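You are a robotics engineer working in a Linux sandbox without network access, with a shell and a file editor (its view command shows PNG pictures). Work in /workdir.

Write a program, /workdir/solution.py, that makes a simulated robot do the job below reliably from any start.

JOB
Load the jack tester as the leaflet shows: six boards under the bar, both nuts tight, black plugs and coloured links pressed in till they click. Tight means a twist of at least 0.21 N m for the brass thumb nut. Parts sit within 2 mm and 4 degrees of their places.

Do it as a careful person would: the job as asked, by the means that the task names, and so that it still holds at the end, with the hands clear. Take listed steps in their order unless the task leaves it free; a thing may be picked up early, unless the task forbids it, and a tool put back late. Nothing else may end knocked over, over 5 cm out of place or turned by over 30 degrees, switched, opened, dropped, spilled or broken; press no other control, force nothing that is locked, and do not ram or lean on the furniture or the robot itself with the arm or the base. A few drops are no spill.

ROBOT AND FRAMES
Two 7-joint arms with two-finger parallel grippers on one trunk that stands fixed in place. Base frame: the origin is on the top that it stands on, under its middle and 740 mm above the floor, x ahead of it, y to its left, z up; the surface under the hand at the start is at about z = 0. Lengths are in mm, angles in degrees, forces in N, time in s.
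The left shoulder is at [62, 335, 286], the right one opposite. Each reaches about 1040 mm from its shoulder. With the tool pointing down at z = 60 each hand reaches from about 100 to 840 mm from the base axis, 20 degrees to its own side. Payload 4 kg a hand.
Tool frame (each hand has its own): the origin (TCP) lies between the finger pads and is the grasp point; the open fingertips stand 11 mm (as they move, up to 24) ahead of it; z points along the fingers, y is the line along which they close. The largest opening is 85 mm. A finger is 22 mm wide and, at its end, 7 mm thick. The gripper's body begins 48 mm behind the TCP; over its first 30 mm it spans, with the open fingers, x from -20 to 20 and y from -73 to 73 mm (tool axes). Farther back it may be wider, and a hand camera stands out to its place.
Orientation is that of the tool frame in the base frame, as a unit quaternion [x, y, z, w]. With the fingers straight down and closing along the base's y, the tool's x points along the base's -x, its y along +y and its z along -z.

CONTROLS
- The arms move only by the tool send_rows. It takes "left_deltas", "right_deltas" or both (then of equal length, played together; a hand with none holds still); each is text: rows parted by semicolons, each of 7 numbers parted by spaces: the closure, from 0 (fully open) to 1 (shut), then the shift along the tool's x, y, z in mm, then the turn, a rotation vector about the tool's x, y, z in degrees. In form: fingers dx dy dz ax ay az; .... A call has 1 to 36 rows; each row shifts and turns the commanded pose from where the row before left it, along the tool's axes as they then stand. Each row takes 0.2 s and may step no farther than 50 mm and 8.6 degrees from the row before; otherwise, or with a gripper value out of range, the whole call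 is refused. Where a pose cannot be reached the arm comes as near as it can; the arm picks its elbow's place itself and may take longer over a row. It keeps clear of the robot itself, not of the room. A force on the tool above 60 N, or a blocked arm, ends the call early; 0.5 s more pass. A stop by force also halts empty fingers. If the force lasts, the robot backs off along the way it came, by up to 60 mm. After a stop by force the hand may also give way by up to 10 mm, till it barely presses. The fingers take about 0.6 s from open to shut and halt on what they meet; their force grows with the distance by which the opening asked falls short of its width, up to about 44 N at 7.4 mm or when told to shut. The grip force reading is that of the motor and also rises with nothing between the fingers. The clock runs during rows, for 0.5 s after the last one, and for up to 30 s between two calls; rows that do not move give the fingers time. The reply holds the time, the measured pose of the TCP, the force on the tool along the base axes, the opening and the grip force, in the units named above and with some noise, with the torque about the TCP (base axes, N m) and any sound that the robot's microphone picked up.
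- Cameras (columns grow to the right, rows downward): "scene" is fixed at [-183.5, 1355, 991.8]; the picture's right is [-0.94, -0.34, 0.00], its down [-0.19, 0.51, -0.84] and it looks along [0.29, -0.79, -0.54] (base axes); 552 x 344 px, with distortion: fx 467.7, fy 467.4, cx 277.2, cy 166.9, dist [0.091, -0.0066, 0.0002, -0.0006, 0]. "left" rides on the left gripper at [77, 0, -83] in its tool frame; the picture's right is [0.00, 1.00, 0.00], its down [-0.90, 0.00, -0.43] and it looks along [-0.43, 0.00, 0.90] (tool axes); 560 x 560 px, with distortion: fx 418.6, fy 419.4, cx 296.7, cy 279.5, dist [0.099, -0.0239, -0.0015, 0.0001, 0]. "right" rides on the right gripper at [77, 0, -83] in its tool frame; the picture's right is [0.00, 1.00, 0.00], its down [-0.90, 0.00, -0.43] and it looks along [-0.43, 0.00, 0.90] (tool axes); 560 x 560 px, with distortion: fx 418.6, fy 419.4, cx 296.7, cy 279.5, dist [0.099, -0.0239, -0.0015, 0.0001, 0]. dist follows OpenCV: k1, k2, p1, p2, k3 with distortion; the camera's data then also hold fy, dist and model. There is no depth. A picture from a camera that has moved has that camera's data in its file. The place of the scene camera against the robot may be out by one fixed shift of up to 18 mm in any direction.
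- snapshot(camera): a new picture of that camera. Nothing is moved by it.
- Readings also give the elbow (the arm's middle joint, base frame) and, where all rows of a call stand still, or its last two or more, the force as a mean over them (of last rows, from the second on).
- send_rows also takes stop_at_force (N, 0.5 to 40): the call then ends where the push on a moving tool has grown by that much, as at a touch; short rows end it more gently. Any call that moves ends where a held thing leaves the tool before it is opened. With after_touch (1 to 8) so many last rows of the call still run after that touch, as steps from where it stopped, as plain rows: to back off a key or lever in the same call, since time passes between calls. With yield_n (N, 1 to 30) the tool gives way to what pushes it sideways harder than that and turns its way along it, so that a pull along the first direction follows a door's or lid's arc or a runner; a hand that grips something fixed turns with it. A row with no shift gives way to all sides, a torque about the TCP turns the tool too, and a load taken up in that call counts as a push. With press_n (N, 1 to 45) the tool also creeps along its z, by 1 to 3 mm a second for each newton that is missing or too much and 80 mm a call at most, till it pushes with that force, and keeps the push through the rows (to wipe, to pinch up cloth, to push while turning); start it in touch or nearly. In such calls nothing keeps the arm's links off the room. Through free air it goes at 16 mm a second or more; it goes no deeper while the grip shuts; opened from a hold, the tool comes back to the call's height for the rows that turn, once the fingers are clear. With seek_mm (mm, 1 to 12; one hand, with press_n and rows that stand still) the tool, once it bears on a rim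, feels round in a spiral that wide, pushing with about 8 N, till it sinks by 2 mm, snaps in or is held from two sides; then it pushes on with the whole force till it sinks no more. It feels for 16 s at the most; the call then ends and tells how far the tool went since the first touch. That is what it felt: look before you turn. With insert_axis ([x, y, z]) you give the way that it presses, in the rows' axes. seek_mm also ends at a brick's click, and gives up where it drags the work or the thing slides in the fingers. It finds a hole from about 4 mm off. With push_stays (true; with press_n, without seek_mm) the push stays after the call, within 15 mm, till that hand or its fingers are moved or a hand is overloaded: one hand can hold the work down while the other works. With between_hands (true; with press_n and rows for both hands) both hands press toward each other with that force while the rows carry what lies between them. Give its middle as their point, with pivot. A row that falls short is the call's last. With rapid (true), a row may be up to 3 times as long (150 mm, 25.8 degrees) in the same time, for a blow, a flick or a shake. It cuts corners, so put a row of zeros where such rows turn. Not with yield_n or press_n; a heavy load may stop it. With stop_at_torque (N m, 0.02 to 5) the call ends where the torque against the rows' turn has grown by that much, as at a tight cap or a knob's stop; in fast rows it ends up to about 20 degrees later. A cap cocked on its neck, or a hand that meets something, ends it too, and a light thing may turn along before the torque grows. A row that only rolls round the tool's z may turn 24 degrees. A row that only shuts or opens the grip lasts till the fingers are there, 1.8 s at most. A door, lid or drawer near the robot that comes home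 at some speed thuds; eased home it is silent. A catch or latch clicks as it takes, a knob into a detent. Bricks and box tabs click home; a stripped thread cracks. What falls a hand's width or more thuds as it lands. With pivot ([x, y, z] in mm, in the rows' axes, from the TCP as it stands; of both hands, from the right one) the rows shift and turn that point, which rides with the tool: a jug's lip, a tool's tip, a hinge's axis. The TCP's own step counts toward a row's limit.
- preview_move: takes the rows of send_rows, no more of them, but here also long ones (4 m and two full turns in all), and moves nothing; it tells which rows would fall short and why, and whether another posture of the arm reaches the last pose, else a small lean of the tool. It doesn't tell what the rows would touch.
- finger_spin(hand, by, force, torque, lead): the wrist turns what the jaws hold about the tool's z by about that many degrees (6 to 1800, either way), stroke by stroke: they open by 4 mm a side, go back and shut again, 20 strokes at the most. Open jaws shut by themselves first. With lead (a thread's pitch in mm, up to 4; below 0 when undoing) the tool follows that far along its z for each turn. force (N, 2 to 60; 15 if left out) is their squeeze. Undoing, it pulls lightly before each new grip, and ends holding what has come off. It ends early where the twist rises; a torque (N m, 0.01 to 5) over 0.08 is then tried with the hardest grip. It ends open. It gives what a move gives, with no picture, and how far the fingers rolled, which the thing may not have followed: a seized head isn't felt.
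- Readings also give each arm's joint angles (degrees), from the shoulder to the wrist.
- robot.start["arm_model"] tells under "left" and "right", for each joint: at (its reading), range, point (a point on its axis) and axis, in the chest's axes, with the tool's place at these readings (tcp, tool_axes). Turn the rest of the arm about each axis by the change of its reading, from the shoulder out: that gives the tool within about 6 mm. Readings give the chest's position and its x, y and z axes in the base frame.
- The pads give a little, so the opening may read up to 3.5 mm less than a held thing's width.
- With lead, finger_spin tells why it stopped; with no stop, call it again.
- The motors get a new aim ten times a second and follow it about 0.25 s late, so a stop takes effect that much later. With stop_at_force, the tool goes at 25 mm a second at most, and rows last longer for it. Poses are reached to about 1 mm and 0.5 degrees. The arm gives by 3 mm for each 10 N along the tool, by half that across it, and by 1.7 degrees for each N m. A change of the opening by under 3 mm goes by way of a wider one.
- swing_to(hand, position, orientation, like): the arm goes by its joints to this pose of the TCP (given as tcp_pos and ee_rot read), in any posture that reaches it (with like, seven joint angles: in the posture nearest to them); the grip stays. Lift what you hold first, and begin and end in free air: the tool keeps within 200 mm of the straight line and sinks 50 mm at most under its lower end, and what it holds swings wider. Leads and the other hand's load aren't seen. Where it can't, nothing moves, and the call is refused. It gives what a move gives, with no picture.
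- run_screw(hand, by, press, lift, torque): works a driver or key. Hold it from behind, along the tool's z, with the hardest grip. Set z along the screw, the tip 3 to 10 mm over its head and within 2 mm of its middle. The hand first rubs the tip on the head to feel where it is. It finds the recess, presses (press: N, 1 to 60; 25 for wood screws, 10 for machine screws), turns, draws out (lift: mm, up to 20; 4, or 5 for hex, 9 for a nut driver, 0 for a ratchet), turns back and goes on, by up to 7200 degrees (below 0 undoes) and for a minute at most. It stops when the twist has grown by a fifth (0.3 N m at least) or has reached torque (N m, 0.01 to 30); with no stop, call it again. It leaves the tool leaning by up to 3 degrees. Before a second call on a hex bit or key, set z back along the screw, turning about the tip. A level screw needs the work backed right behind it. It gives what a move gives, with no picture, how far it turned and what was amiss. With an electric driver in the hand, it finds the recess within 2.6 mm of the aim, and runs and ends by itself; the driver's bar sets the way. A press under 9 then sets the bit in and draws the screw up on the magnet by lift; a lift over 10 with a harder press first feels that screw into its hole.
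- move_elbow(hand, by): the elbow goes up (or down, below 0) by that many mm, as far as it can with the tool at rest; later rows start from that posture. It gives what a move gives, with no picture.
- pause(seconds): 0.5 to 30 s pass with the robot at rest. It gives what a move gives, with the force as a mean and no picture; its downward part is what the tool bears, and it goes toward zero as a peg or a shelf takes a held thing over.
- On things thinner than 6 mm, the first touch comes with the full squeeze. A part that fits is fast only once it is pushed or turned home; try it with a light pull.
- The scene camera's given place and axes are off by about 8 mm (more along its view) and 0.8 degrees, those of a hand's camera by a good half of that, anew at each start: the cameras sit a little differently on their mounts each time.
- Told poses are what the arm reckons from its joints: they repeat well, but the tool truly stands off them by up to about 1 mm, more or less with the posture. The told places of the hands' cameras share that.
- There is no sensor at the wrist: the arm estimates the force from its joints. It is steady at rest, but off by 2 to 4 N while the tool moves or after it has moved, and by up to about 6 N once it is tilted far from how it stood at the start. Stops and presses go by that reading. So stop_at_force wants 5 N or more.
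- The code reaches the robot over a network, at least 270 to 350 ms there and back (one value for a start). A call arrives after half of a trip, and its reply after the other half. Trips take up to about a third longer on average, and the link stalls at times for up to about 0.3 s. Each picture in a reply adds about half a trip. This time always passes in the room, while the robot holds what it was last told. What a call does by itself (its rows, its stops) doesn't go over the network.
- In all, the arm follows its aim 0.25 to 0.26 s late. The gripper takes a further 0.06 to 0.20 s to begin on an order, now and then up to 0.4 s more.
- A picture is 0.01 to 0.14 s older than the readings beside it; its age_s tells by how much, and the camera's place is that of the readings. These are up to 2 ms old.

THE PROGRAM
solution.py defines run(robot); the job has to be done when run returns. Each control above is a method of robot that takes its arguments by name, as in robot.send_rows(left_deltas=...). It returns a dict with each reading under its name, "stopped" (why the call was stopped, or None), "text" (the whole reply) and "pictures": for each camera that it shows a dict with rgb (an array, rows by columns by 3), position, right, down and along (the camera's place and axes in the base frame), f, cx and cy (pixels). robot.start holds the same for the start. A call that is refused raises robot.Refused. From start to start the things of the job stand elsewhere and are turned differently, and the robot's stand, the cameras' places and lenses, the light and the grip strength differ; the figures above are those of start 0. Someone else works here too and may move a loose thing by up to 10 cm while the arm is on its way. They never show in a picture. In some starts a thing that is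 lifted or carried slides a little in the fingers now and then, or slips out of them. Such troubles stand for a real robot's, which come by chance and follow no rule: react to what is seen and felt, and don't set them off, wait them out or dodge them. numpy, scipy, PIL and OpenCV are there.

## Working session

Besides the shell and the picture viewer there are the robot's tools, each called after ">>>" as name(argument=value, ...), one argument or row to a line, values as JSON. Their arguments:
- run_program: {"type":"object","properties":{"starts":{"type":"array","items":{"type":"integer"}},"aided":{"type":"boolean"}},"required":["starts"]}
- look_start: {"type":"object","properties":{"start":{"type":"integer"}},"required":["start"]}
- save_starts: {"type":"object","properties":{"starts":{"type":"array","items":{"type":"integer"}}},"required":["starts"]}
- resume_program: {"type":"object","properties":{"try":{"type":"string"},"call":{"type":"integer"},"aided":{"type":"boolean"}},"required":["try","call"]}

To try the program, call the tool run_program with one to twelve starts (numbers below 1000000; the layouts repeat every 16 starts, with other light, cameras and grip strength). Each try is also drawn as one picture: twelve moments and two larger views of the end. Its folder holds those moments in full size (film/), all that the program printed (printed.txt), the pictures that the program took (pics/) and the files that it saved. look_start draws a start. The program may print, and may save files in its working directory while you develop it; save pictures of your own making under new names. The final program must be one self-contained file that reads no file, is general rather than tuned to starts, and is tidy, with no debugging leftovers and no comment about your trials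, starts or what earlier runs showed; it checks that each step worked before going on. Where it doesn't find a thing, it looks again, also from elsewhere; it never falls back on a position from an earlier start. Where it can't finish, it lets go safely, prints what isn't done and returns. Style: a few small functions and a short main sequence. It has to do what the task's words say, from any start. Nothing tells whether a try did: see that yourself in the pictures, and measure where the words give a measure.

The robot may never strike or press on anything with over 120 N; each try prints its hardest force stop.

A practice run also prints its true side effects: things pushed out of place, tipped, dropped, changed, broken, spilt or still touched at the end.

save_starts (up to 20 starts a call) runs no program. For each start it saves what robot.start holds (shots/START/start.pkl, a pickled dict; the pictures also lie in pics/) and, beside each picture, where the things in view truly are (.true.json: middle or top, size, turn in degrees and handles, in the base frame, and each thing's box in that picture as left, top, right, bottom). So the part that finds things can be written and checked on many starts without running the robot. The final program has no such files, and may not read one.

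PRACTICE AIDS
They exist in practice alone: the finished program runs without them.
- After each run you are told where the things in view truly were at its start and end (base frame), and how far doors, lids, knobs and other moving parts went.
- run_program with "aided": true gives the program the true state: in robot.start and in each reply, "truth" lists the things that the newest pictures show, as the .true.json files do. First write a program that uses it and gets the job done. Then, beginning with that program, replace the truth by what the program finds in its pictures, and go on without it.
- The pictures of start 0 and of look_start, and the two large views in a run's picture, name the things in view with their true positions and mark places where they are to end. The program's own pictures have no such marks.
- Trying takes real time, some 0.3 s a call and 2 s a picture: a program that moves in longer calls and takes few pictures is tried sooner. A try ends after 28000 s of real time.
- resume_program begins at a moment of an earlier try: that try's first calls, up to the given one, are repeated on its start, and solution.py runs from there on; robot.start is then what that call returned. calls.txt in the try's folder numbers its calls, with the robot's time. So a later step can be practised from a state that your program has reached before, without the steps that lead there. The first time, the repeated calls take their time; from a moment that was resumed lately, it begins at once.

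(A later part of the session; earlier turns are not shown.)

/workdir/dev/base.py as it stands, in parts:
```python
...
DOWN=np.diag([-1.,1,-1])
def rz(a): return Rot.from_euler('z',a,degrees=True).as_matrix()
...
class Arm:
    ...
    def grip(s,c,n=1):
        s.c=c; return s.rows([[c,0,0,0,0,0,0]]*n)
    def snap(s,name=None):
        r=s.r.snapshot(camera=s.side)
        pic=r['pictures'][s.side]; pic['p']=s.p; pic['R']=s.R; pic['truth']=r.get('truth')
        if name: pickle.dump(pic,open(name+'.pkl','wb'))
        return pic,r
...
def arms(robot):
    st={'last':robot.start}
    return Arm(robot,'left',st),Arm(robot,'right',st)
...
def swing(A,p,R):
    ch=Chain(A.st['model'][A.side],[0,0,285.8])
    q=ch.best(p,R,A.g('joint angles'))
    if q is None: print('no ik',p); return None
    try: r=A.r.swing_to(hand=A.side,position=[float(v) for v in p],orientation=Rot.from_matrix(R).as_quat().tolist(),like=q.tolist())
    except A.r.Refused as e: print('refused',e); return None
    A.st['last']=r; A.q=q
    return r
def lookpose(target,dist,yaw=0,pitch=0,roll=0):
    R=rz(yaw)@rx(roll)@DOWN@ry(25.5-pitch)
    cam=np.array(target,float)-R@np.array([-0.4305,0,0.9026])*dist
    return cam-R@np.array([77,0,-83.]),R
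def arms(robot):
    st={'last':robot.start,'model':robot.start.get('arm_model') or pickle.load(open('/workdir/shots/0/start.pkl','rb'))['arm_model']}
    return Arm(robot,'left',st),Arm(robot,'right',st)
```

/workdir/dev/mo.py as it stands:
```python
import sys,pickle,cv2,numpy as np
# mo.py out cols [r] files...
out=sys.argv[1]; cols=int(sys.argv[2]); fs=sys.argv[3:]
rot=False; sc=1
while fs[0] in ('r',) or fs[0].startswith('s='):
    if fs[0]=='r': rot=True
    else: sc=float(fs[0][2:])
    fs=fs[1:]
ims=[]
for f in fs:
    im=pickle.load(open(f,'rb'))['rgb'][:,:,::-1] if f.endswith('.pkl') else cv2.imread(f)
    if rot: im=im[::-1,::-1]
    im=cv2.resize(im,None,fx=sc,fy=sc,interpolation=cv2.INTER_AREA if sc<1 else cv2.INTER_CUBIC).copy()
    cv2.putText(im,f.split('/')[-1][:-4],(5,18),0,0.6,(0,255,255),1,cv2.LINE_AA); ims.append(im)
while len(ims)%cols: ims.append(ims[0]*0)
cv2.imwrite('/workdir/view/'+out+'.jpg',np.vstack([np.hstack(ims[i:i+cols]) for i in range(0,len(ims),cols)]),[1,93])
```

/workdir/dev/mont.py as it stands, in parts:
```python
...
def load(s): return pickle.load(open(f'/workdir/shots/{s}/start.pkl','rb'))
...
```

```bash
cd /workdir; cut -c1-200 runs/003_start1/printed.txt | head -36; cd runs/003_start1;  python3 ../../dev/mo.py a 4 s=0.8 l00.pkl l06.pkl l09.pkl l10.pkl l12.pkl gl050.pkl gl080.pkl gl100.pkl
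```

```text
0 dt 1.8 1.0 dq 20.0 None err [-0.27 -0.5  -0.54] q [ 36.3  35.8  -3.5  78.1 -13.9  86.6 144.1] dq [-1.93  0.31 -3.5  -0.27  1.57 -0.2  -1.37]
89.1, 626.9]
right_tcp_pos: [472.2, -395.0, 311.2]
right_ee_rot: [0.0, 1.0, 0.0, 0.001]
right_force: [0.1, 0.1, -0.1]
right_torque: [-0.05, 0.06, -0.05]
right_finger_gap: 85.2
right_grasp_force: 0.2
right_joint angles: [37.6, 24.8, 70.1, 89.4, -23.5, 82.3, -146.1]
right_elbow: [209.8, -226.0, 664.8]
chest position: [-0.0, -0.1, 285.7]
chest axes: [[1.0, 0.0, 0.0], [0.0, 1.0, 0.0], [0.0, 0.0, 1.0]]
   a [ 76.71  -0.7  -82.14]
   b [ 76.75  -0.7  -82.23] [ 76.83  -0.3  -82.34] [ 0.03 -0.4  -0.14] [0.4 0.2 0.8]
1 dt 3.4 1.7 dq 42.0 None err [-0.06 -0.16  0.21] q [ 27.9  37.1 -45.2  83.3  22.9  85.6 164.7] dq [-0.06 -0.08 -0.2   0.16  0.23 -0.13 -0.18]
   a [ 76.75  -1.08 -81.98]
   b [ 76.7   -1.13 -82.1 ] [ 76.72  -0.91 -81.98] [-0.16 -0.16  0.11] [-0.8  0.1 -1.1]
2 dt 16.2 8.2 dq 293.0 None err [ 0.06 -0.46 -0.19] q [  63.9   24.4    2.1   93.2   13.    71.1 -127. ] dq [ 1.51 -0.03  2.1  -0.   -0.78 -0.23  0.85]
   a [ 75.65  -0.1  -82.29]
   b [ 75.65  -0.1  -82.29] [ 76.05  -0.39 -82.37] [ 0.06 -0.46 -0.19] [-0.5  1.7 -1.6]
3 dt 5.5 2.5 dq 79.0 None err [-0.51 -0.3  -0.13] q [ 47.5  23.1  -0.7  94.5   1.1  62.  -48.8] dq [-0.28 -0.07 -0.7   0.21  0.68 -0.21 -0.82]
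   a [ 75.51   0.6  -82.62]
   b [ 75.51   0.6  -82.52] [ 75.92   0.3  -82.64] [-0.41 -0.3  -0.13] [ 1.   1.5 -1.4]
4 dt 5.7 2.2 dq 83.0 None err [ 0.1   0.31 -0.03] q [54.9 24.2 -2.2 92.6  0.9 62.7 32.8] dq [-1.46 -0.   -2.2  -0.03  1.21 -0.05 -0.98]
   b [ 77.01   0.9  -82.1 ] [ 77.32   1.   -82.13] [ 0.1   0.31 -0.03] [ 1.4  1.2 -0.6]
5 dt 5.9 2.4 dq 89.0 None err [ 0.11 -0.1  -0.03] q [ 55.6  16.2  -3.5 104.9   0.7  58.9 120.8] dq [-2.73 -0.04 -3.5   0.1   1.2  -0.32 -1.13]
   b [ 77.81  -0.3  -82.1 ] [ 77.92  -0.2  -82.22] [ 0.11 -0.1  -0.13] [ 0.1  1.  -0.6]
6 dt 2.7 1.1 dq 23.0 None err [-0.23  0.3  -0.21] q [ 43.9  25.   -0.1 120.   -0.7  35.4 136.7] dq [-0.11 -0.01 -0.1   0.1  -0.1  -0.05  0.22]
   b [ 77.85  -0.5  -82.32] [ 77.52  -0.5  -82.63] [-0.33  0.   -0.31] [-0.1 -0.3  0.3]
7 dt 2.6 1.1 dq 24.0 None err [-0.03 -0.5  -0.41] q [ 56.7  37.   -1.8  95.5   0.9  47.8 121.4] dq [-1.07  0.15 -1.8  -0.2   1.47  0.09 -1.22]
   b [ 77.35  -0.5  -82.02] [ 77.52  -0.3  -82.23] [ 0.17 -0.2  -0.21] [-0.1  1.  -0.8]
8 dt 10.6 5.4 dq 181.0 None err [-0.07 -0.1   0.09] q [ 59.7  36.2   0.6  97.1   0.1  46.7 -59.3] dq [ 0.48  0.09  0.6  -0.16 -0.49  0.32  0.33]
   b [ 76.25   0.7  -82.13] [ 76.22   0.7  -82.04] [0.03 0.   0.09] [ 0.   1.2 -0.5]
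9 dt 2.6 1.1 dq 25.0 None err [-0.57  0.2   0.29] q [ 45.8  24.1   0.2 121.7   0.6  33.9 -46.2] dq [ 0.17 -0.    0.2   0.   -0.04  0.05 -0.03]
   b [ 75.85   1.   -82.24] [ 76.32   0.9  -82.24] [-0.47 -0.1  -0.01] [ 0.5 -0.6 -1.2]
10 dt 4.9 2.0 dq 68.0 None err [ 0.1   0.46 -0.7 ] q [  9.4  21.5   0.4 139.9 -66.9  32.1 -37. ] dq [ 0.21  0.15  0.4  -0.15  0.43  0.31 -0.3 ]
```

View /workdir/view/a.jpg

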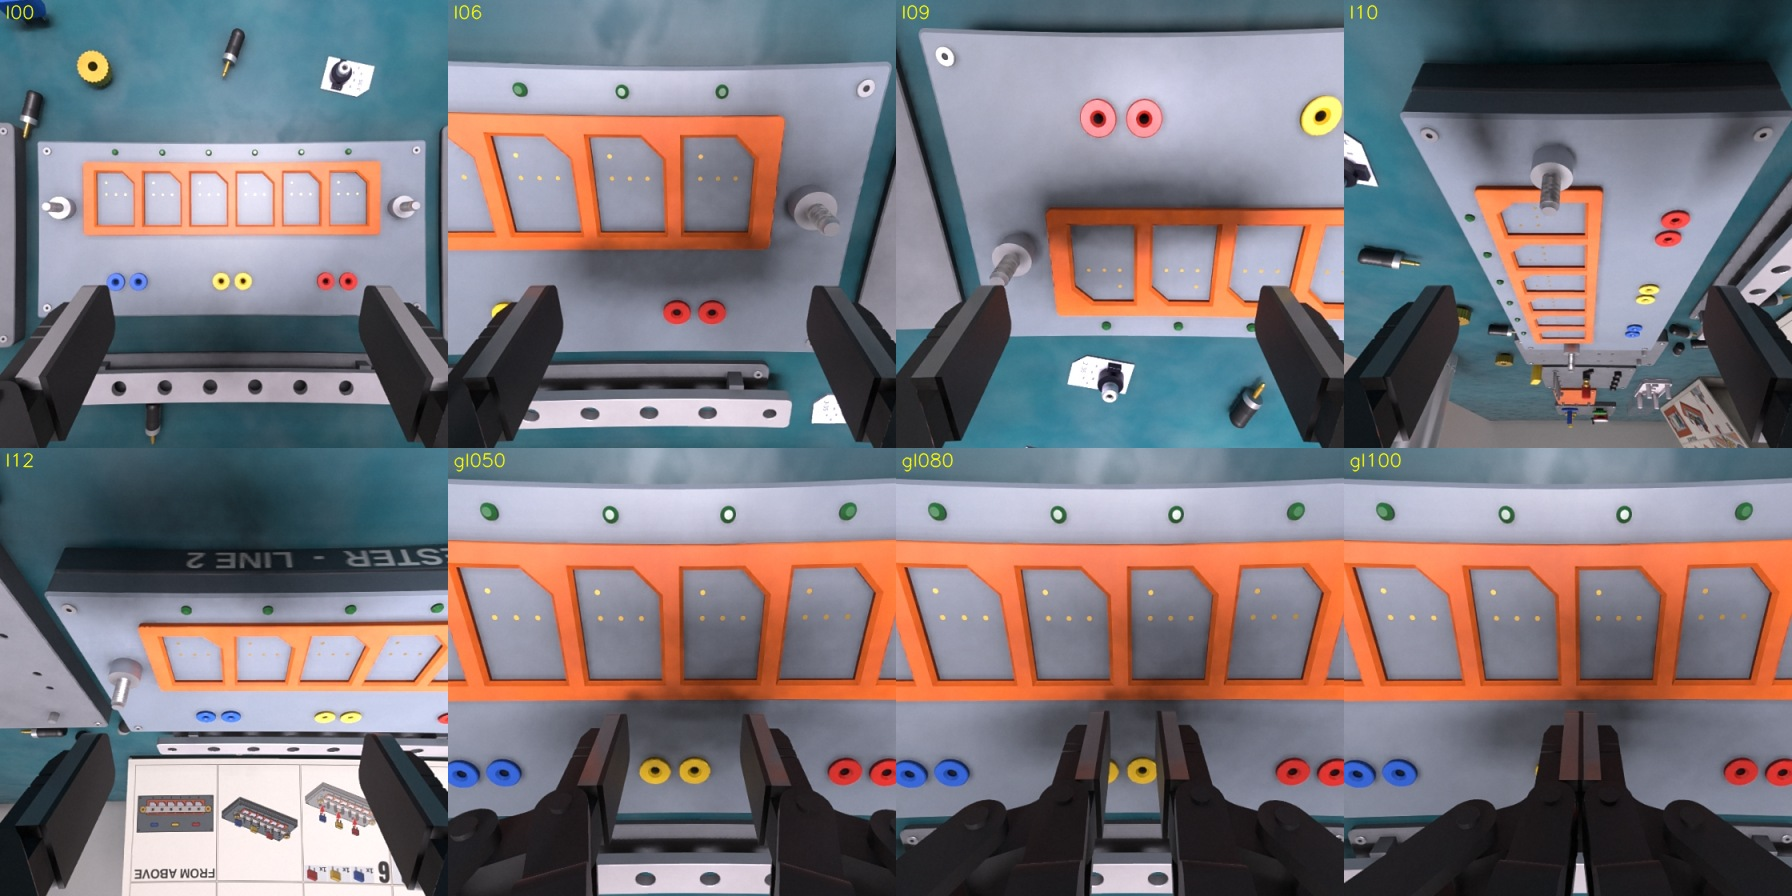

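```bash
cd /workdir; cat > dev/ba0.py <<'E'
import pickle,glob,numpy as np,cv2,sys
from scipy.spatial.transform import Rotation as Rot
from scipy.optimize import least_squares
np.set_printoptions(precision=2,suppress=True,linewidth=200)
def camT(p):
    T=np.eye(4); T[:3,:3]=Rot.from_matrix(np.array([p['right'],p['down'],p['along']]).T).as_matrix(); T[:3,3]=p['position']; return T
def dT(x):
    T=np.eye(4); T[:3,:3]=Rot.from_rotvec(np.radians(x[3:])).as_matrix(); T[:3,3]=x[:3]; return T
def K(p): return np.array([[p['f'],0,p['cx']],[0,p['fy'],p['cy']],[0,0,1]])
def proj(p,T,X):
    Y=(np.atleast_2d(X)-T[:3,3])@T[:3,:3]
    return cv2.projectPoints(Y,np.zeros(3),np.zeros(3),K(p),p['dist'])[0][:,0]
def unproj(p,T,uv,z):
    n=cv2.undistortPoints(np.array(uv,float).reshape(-1,1,2),K(p),p['dist'])[:,0]; d=np.c_[n,np.ones(len(n))]@T[:3,:3].T
    return T[:3,3]+d*((z-T[2,3])/d[:,2])[:,None]
def feats(p):
    im=p['rgb'].astype(np.float32); r,g,b=im[...,0],im[...,1],im[...,2]; s=r+g+b+30
    maps={'y':(np.minimum(r,g*1.1)-b)/s-np.maximum(0,r-1.25*g)/s*2,'b':(b-np.maximum(r,g))/s-0.04,'r':(r-g)/s-np.maximum(0,g-b)/s*3,'g':2*(g-np.maximum(r,b))/s}
    out=[]
    for k,m in maps.items():
        m4=cv2.resize(m,None,fx=4,fy=4,interpolation=cv2.INTER_CUBIC)
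        cs,_=cv2.findContours((m4>0.06).astype(np.uint8),cv2.RETR_EXTERNAL,cv2.CHAIN_APPROX_NONE)
        for c in cs:
            a=cv2.contourArea(c)
            if a<300: continue
            (x,y),(w,h),_=cv2.fitEllipse(c)
            if abs(a/(np.pi*w*h/4)-1)<0.012 and c.min()>2 and c.max()<2237: out.append((k,(x-1.5)/4,(y-1.5)/4))
    return out
if __name__=='__main__':
    fs=sorted(glob.glob('/workdir/runs/003_start1/[lr]??.pkl')); P=[pickle.load(open(f,'rb')) for f in fs]
    F=[feats(p) for p in P]
    pts=[(k,unproj(P[0],camT(P[0]),[u,v],32)[0]) for k,u,v in F[0]]
    pts=[(k,X) for k,X in pts if 230<X[0]<390]; pts.sort(key=lambda a:(a[0]=='g',a[1][1]))
    X0=np.array([X for k,X in pts]); print(len(X0))
    obs=[]
    for i,p in enumerate(P):
        for k,u,v in F[i]:
            X=unproj(p,camT(p),[u,v],32)[0]; d=np.linalg.norm(X0-X,axis=1); j=d.argmin()
            if d[j]<9 and pts[j][0]==k: obs.append((i,j,u,v))
    obs=np.array(obs); print(len(obs))
    C0=np.eye(4); C0[:3,3]=[77,0,-83]; a=np.radians(25.45); C0[:3,:3]=np.array([[0,1,0],[-np.cos(a),0,-np.sin(a)],[-np.sin(a),0,np.cos(a)]]).T
    def toolT(p):
        T=np.eye(4); T[:3,:3]=p['R']; T[:3,3]=p['p']; return T
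    for f,p in zip(fs,P):
        A=camT(p)@np.linalg.inv(C0); B=toolT(p)
        print(f[-7:-4],A[:3,3]-B[:3,3],np.degrees(Rot.from_matrix(A[:3,:3]@B[:3,:3].T).as_rotvec()),p['p'])
    for mode in (0,0.5,1,-1,2):
        Ts=[]
        for p in P:
            A=camT(p)@np.linalg.inv(C0); A[:3,3]+=mode*(p['p']-A[:3,3]); Ts.append(A@C0)
        def res(x):
            X=x[12:].reshape(-1,3); o=[]
            for i,p in enumerate(P):
                m=obs[obs[:,0]==i]
                if len(m): o.append((proj(p,Ts[i]@dT(x[:6] if 'l'==fs[i][-7] else x[6:12]),X[m[:,1].astype(int)])-m[:,2:]).ravel())
            return np.concatenate(o)
        s=least_squares(res,np.r_[np.zeros(12),X0.ravel()],loss='soft_l1',f_scale=0.5)
        print(mode,'rms',np.sqrt(np.mean(s.fun**2)).round(3),np.median(abs(s.fun)).round(3),s.x[:12])
        if mode in(0,1): print(s.x[12:].reshape(-1,3).T)
E
python3 dev/ba0.py
```

```text
9
171
l00 [-0.33 -0.35 -0.73] [ 0.11 -0.05 -0.04] [343.8  -0.4 221.8]
l01 [-0.4  -0.57 -0.9 ] [-0.02 -0.03 -0.04] [309.8  -0.1 225. ]
l02 [-0.75 -0.34 -0.9 ] [-0.11  0.04 -0.11] [310.1  -0.4 224.7]
l03 [-0.65 -0.25 -0.75] [-0.01  0.02 -0.04] [360.1  -0.3 218.1]
l04 [-0.55 -0.16 -0.72] [0.02 0.07 0.01] [310.1 -50.2 218.2]
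l05 [-0.66 -0.59 -0.52] [ 0.08 -0.14 -0.02] [259.6  -0.1 218.1]
l06 [-0.47 -0.67 -0.32] [-0.01  0.01 -0.  ] [314.1  80.  100.1]
l07 [-0.49 -0.5  -0.73] [-0.02  0.01 -0.02] [314.6 -80.2 100.2]
l08 [-0.92 -0.44 -0.84] [-0.05 -0.06 -0.12] [305.6 -80.  100.5]
l09 [-0.81 -0.61 -0.64] [-0.03 -0.06 -0.12] [305.1  79.9 100.4]
l10 [-0.72 -0.66 -0.5 ] [ 0.03 -0.05 -0.02] [310.1 136.3 109.7]
l11 [-0.49 -0.23 -0.65] [ 0.09  0.07 -0.13] [ 309.9 -113.6  122.5]
l12 [-0.27 -0.62 -0.6 ] [-0.03 -0.02 -0.11] [237.1 -79.9 121.9]
l13 [-0.28 -0.33 -1.04] [ 0.05 -0.1  -0.06] [ 323.7 -109.4  135.5]
r00 [ 1.58 -0.23  0.72] [-0.   -0.06 -0.17] [344.   -0.2 222.1]
r01 [ 1.63 -0.36  0.98] [ 0.06 -0.07 -0.03] [310.   -0.1 224.8]
r02 [ 1.36 -0.41  0.9 ] [ 0.05 -0.01 -0.04] [309.8  -0.1 224.9]
r03 [ 0.93 -0.35  0.61] [ 0.03 -0.02 -0.09] [361.   -0.3 218.1]
r04 [ 1.34 -0.57  1.03] [0.02 0.07 0.03] [309.9  49.7 217.9]
r05 [ 1.31 -0.5   0.78] [-0.05 -0.08 -0.04] [259.2   0.  218.1]
r06 [ 1.52 -0.58  0.65] [ 0.05 -0.08 -0.01] [314.4  80.3 100.7]
r07 [ 1.37 -0.4   0.54] [-0.   -0.   -0.09] [314.2 -80.3 100.5]
r08 [ 0.95 -0.4   0.7 ] [-0.02  0.08 -0.02] [305.5 -79.7 100.2]
r09 [ 0.95 -0.49  0.69] [-0.01 -0.04 -0.01] [305.6  80.6 100.4]
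r10 [ 1.31 -0.21  0.49] [ 0.08  0.01 -0.04] [ 310.3 -135.6  110.5]
r11 [ 1.02 -0.49  0.77] [-0.09 -0.06  0.06] [310.1 112.8 121.7]
r12 [ 1.18 -0.45  0.85] [ 0.    0.01 -0.03] [237.4  79.6 122.2]
r13 [ 1.55 -0.48  0.53] [-0.07  0.06  0.05] [323.9 109.  135.3]
0 rms 1.286 0.569 [ 0.65  0.83  0.65 -0.08 -0.13  0.16 -2.22  1.88  3.04  0.26  0.16  0.35]
[[ 359.69  359.82  360.1   360.05  360.73  360.82  248.66  248.66  250.04]
 [-105.4   -86.37  -15.25    3.67   74.71   93.69 -105.32  -65.26   94.72]
 [  37.16   37.13   37.3    37.49   37.53   37.55   36.29   36.4    36.9 ]]
0.5 rms 0.637 0.36 [ 0.64  0.92  1.07 -0.05 -0.14 -0.02 -2.26  2.03  2.46  0.2   0.17  0.1 ]
1 rms 0.228 0.14 [ 0.63  1.21  1.51  0.02 -0.15 -0.11 -2.28  2.38  1.88  0.19  0.16 -0.03]
[[ 360.02  360.01  360.02  360.03  360.    359.98  249.    249.01  249.  ]
 [-104.63  -85.63  -14.55    4.42   75.5    94.5  -105.09  -65.13   94.88]
 [  37.56   37.55   37.52   37.54   37.56   37.54   37.     37.01   37.06]]
-1 rms 2.645 1.048 [ 0.62  0.68 -0.3  -0.13 -0.1   0.52 -2.14  1.57  4.17  0.36  0.16  0.84]
2 rms 1.298 0.543 [ 0.79  1.35  2.42  0.09 -0.21 -0.41 -2.28  2.57  0.59  0.09  0.14 -0.43]
```

```bash
cd /workdir
cat > dev/meas.py <<'E'
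from ba0 import *
C0=np.eye(4); C0[:3,3]=[77,0,-83]; a=np.radians(25.45); C0[:3,:3]=np.array([[0,1,0],[-np.cos(a),0,-np.sin(a)],[-np.sin(a),0,np.cos(a)]]).T
CAL={'l':[0.63,1.21,1.51,0.02,-0.15,-0.11],'r':[-2.28,2.38,1.88,0.19,0.16,-0.03]}
def get(n):
    p=pickle.load(open(f'/workdir/runs/003_start1/{n}.pkl','rb'))
    A=camT(p)@np.linalg.inv(C0); A[:3,3]=p['p']; p['A']=A; p['T']=A@C0@dT(np.array(CAL[n.lstrip('g')[0]])); return p
def rect(p,o,ex,ey,rx,ry,s=8,tick=5):
    xs=np.arange(rx[0],rx[1],1/s); ys=np.arange(ry[1],ry[0],-1/s)
    X=np.array(o,float)+xs[None,:,None]*np.array(ex)+ys[:,None,None]*np.array(ey)
    uv=proj(p,p['T'],X.reshape(-1,3)).reshape(len(ys),len(xs),2).astype(np.float32)
    im=cv2.remap(p['rgb'][:,:,::-1].copy(),uv,None,cv2.INTER_CUBIC)
    for x in np.arange(np.ceil(rx[0]/tick)*tick,rx[1],tick):
        for y in np.arange(np.ceil(ry[0]/tick)*tick,ry[1],tick):
            cv2.circle(im,(int(round((x-rx[0])*s)),int(round((ry[1]-y)*s))),1 if x%(2*tick)==0 and y%(2*tick)==0 else 0,(255,0,255),-1)
            if x%(2*tick)==0: cv2.putText(im,'%d'%x,(int((x-rx[0])*s)-8,10),0,0.33,(0,255,255),1)
            if y%(2*tick)==0: cv2.putText(im,'%d'%y,(0,int((ry[1]-y)*s)+3),0,0.33,(0,255,255),1)
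    return im
def show(ims,cols,name='a'):
    h=max(i.shape[0] for i in ims); w=max(i.shape[1] for i in ims)
    ims=[cv2.copyMakeBorder(i,0,h-i.shape[0],0,w-i.shape[1],0) for i in ims]
    while len(ims)%cols: ims.append(ims[0]*0)
    cv2.imwrite(f'/workdir/view/{name}.jpg',np.vstack([np.hstack(ims[i:i+cols]) for i in range(0,len(ims),cols)]),[1,95])
X,Y,Z=np.eye(3)
E
cd dev; python3 - <<'E'
from meas import *
show([rect(get('l06'),[300,-5,41],X,Y,(-58,22),(75,155),7),rect(get('l09'),[300,-5,41],X,Y,(-58,22),(75,155),7),rect(get('l10'),[300,-5,41],X,Y,(-58,22),(75,155),7),
rect(get('l10'),[300,137,0],X,Z,(-45,35),(10,90),7),rect(get('l12'),[297,-5,0],Y,Z,(-180,-100),(10,90),7),rect(get('l00'),[300,-5,36],Y,X,(-200,200),(-200,200),1.4,20)],3)
E
```

```text
(no output)
```

View /workdir/view/a.jpg

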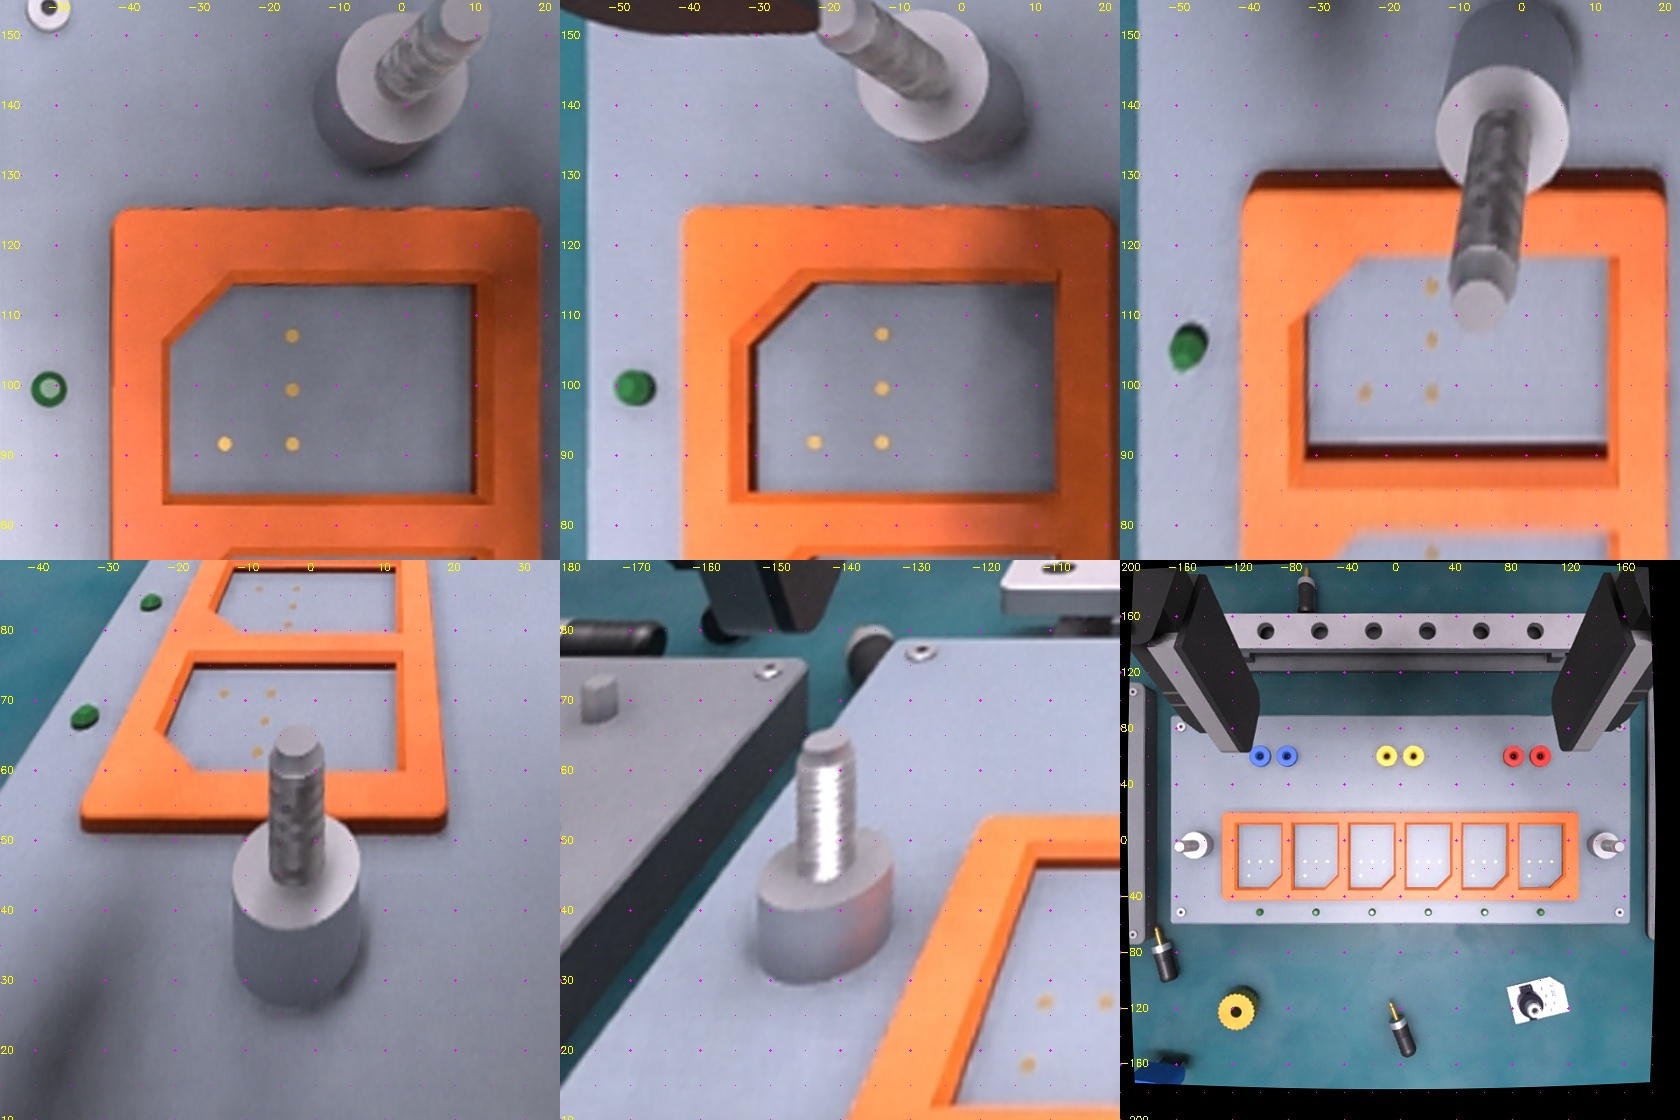

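```bash
cd /workdir; cat > solution.py <<'E'
import sys,os,time
sys.path.insert(0,'/workdir/dev')
from base import *
np.set_printoptions(precision=2,suppress=True,linewidth=200)
def run(robot):
    L,R=arms(robot)
    def shot(A,name,*a):
        if a and swing(A,*lookpose(*a)) is None: print('miss',name); return
        A.st['last']=robot.pause(seconds=0.5); A.snap(name)
    swing(L,[380,0,150],DOWN)
    shot(R,'rga0',[380,0,220],300,90,80)
    for c in (.5,.75,.9):
        L.grip(c,2); shot(R,'rga%d'%(c*100))
    swing(L,[380,0,150],rz(90)@DOWN); shot(R,'rgb90')
    L.grip(0,2); shot(R,'rgb0')
    swing(L,[380,0,150],rz(180)@DOWN); shot(R,'rgc0')
    L.grip(.5,2); shot(R,'rgc50')
    swing(L,[380,0,150],rz(90)@DOWN); 
    for c in (.5,.75):
        L.grip(c,2); shot(R,'rgb%d'%(c*100))
    L.grip(0,2)
    swing(L,[380,300,300],DOWN)
    shot(R,'rmast1',[0,0,150],420,150,75)
    shot(R,'rtray',[330,-280,20],400,0,0)
    shot(R,'rtray2',[330,-280,20],300,90,45)
    shot(R,'rkit',[330,-550,20],400,0,0)
    shot(R,'rkit2',[330,-500,20],350,-90,35)
    shot(R,'rkit3',[330,-850,20],450,-90,15)
    shot(R,'rplug0',[439,-192,7],150,0,25)
    shot(R,'rplug1',[480,-239,7],150,90,25)
    shot(R,'rup',[300,-250,7],300,90,25)
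    shot(R,'rlink0',[234,-345,20],160,163,55)
    shot(R,'rlink1',[234,-345,20],160,73,45)
    shot(R,'rlink2',[234,-345,20],160,0,0)
    swing(R,[300,-500,300],DOWN)
    shot(L,'lplate',[300,270,0],400,0,0)
    shot(L,'lbar0',[455,100,20],170,0,20)
    shot(L,'lbar1',[455,100,20],170,-90,55)
    shot(L,'lup',[300,100,7],300,-90,25)
    shot(L,'lb0',[172,105,10],140,-104,15)
    shot(L,'lb1',[172,105,10],150,-104,55)
    shot(L,'lb2',[172,105,10],150,166,55)
    shot(L,'lnut0',[168,-131,8],150,166,50)
    shot(L,'lnut1',[168,-131,8],150,-90,20)
    shot(L,'lplug0',[152,-6,7],140,-90,20)
    shot(L,'lmast0',[0,0,100],330,-110,65)
    shot(L,'lbase',[60,-330,100],380,-100,60)
E
```

```text
(no output)
```

>>> run_program(
  starts=[1],
)

```text
start 1: the program ran to its end; ended at 243 s after 98 calls; force stops 0; side effects: none; picture: runs/004_start1/film.png
truly, at the start (base frame, mm): jack board middle [473.0, 268.0, 9.0], turned -154.0 degrees; jack board middle [258.0, 270.0, 15.0], turned 169.0 degrees; jack board middle [431.0, 386.0, 9.0], turned 109.0 degrees; jack board middle [172.0, 105.0, 9.0], turned 166.0 degrees; jack board middle [71.0, 153.0, 9.0], turned -20.0 degrees; jack board middle [479.0, 200.0, 9.0], turned 3.0 degrees; clamp bar middle [455.0, -5.0, 21.0], turned -90.0 degrees; brass thumb nut middle [168.0, -131.0, 8.0], turned 55.0 degrees; brass thumb nut middle [183.0, -330.0, 8.0], turned 147.0 degrees; black test plug middle [494.0, -79.0, 8.0], turned -93.0 degrees; black test plug middle [152.0, -6.0, 7.0], turned -111.0 degrees; black test plug middle [210.0, -192.0, 7.0], turned -105.0 degrees; black test plug middle [449.0, -277.0, 6.0], turned 1.0 degrees; black test plug middle [480.0, -239.0, 7.0], turned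 -73.0 degrees; black test plug middle [439.0, -192.0, 7.0], turned -122.0 degrees; red link plug middle [100.0, -253.0, 20.0], turned -134.0 degrees
truly, at the end (base frame, mm): jack board middle [473.0, 268.0, 9.0], turned -154.0 degrees; jack board middle [258.0, 270.0, 15.0], turned 169.0 degrees; jack board middle [431.0, 386.0, 9.0], turned 109.0 degrees; jack board middle [172.0, 105.0, 9.0], turned 166.0 degrees; jack board middle [71.0, 153.0, 9.0], turned -20.0 degrees; jack board middle [479.0, 200.0, 9.0], turned 3.0 degrees; clamp bar middle [455.0, -5.0, 21.0], turned -90.0 degrees; brass thumb nut middle [168.0, -131.0, 8.0], turned 55.0 degrees; brass thumb nut middle [183.0, -330.0, 8.0], turned 147.0 degrees; black test plug middle [152.0, -6.0, 7.0], turned -111.0 degrees; black test plug middle [210.0, -192.0, 7.0], turned -105.0 degrees; black test plug middle [444.0, -328.0, 7.0], turned 1.0 degrees; black test plug middle [480.0, -239.0, 7.0], turned -73.0 degrees; black test plug middle [439.0, -192.0, 7.0], turned -122.0 degrees; red link plug middle [100.0, -253.0, 20.0], turned -134.0 degrees; yellow link plug middle [234.0, -345.0, 20.0], turned 73.0 degrees
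no ik [ 230.24 -357.29   80.6 ]
miss rlink1
no ik [175.62 119.54  61.72]
miss lb1
no ik [ 63.91 175.6  224.4 ]
miss lmast0
```

```bash
cd /workdir/dev; cp ../runs/004_start1/*.pkl ../runs/003_start1/; python3 - <<'E'
from meas import *
o=[380,0,150]
show([rect(get(n),o,X,Z,(-110,110),(-35,190),2.5,10) for n in ('rga0','rga75','rgc0','rgb0','rgb50','rgb90')],3)
E
```

```text
(no output)
```

View /workdir/view/a.jpg

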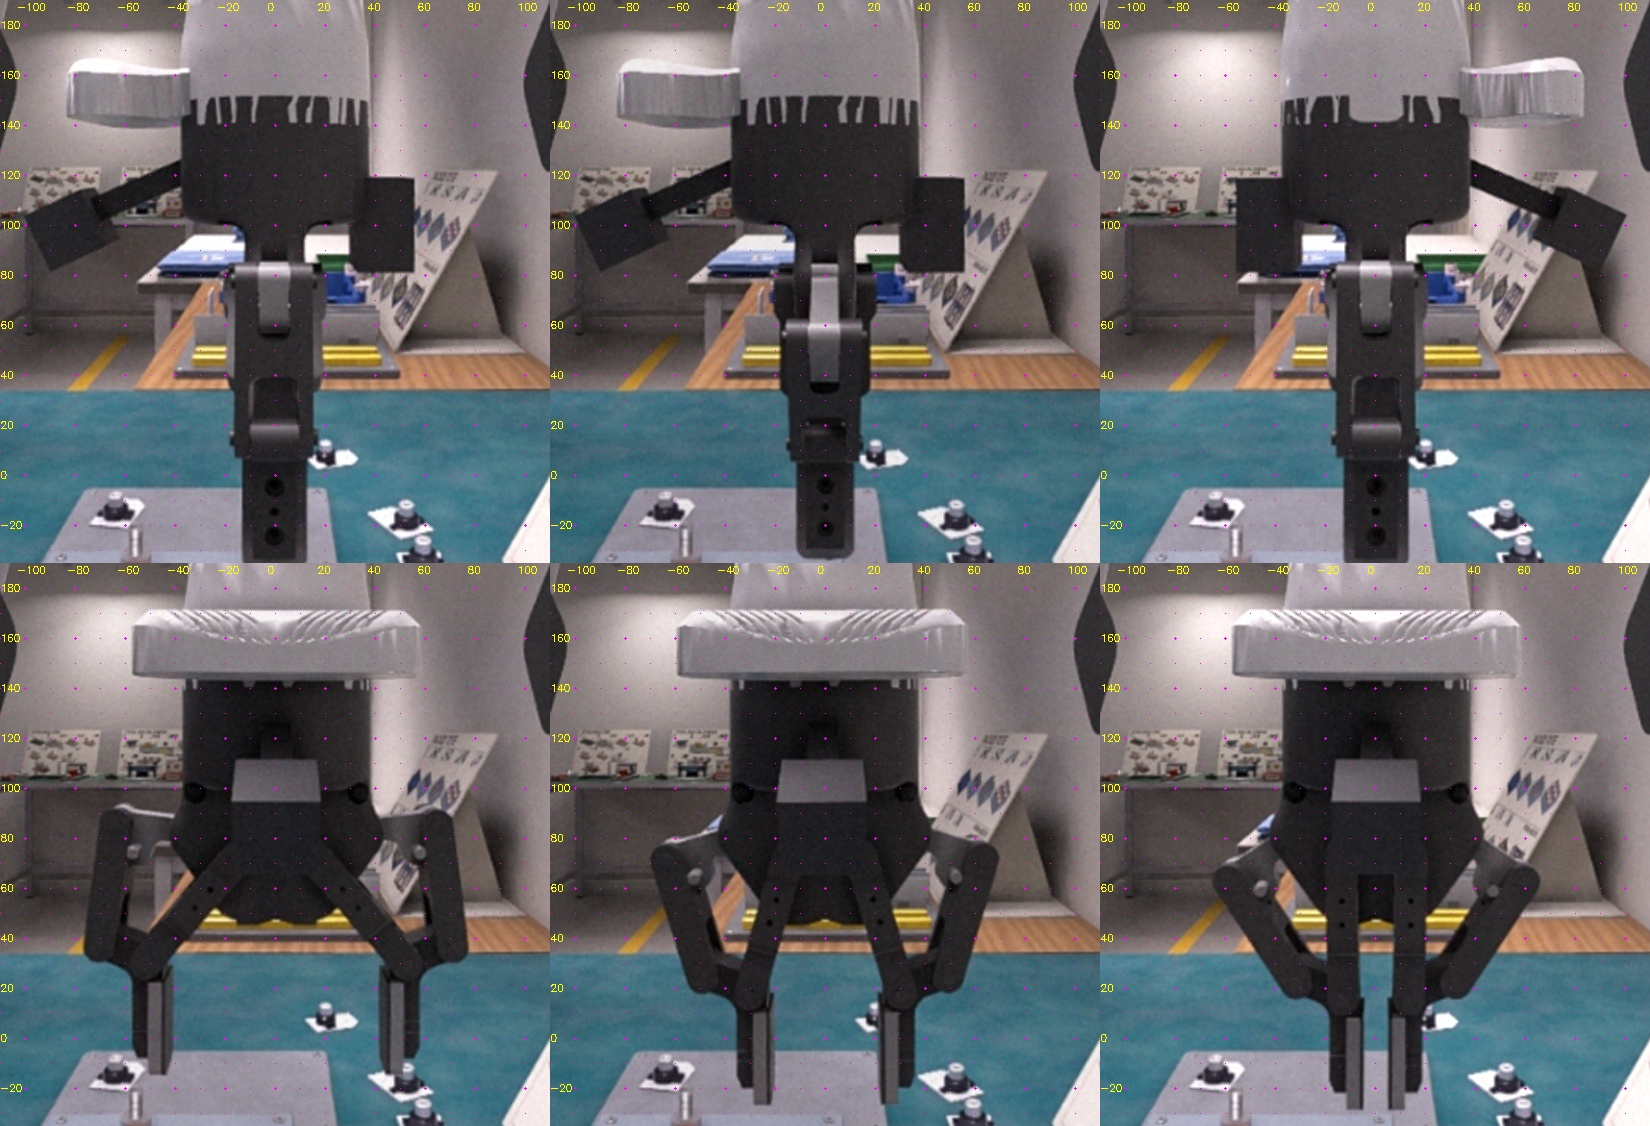

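```bash
cd /workdir/dev; python3 - <<'E'
from meas import *
def d(a): return np.array([np.cos(np.radians(a)),np.sin(np.radians(a)),0])
show([rect(get('rtray'),[315,-5,30],-Y,X,(120,400),(-140,140),2,10),
rect(get('rtray2'),[315,-5,30],-Y,X,(120,400),(-140,140),2,10),
rect(get('rkit'),[315,-5,15],-Y,X,(300,860),(-220,340),1,20),
rect(get('lplate'),[315,-5,6],-Y,X,(-380,-100),(-120,160),2,10),
rect(get('lbar0'),[455,-5,25],-Y,X,(-170,-58),(-56,56),5,5),
rect(get('lbar1'),[455,-5,25],-Y,X,(-190,-78),(-56,56),5,5),
get('rmast1')['rgb'][::-1,::-1,::-1],get('lbase')['rgb'][::-1,::-1,::-1],get('rkit2')['rgb'][::-1,::-1,::-1]],3)
show([rect(get('lb0'),[172,105,1.6],d(166),d(256),(-28,28),(-28,28),10,5),
rect(get('lb2'),np.array([172,105,0])+d(256)*7,d(256),Z,(-28,28),(-20,36),10,5),
rect(get('lplug0'),[152,-6,6.5],d(-21),d(69),(-28,28),(-28,28),10,5),
rect(get('rlink0'),np.array([234,-345,0])-6.5*d(163),d(73),Z,(-28,28),(-8,48),10,5),
rect(get('rlink2'),[234,-345,39],d(73),d(163),(-28,28),(-28,28),10,5),
rect(get('lnut0'),[168,-131,15],X,Y,(-28,28),(-28,28),10,5)],3,'b')
E
```

```text
(no output)
```

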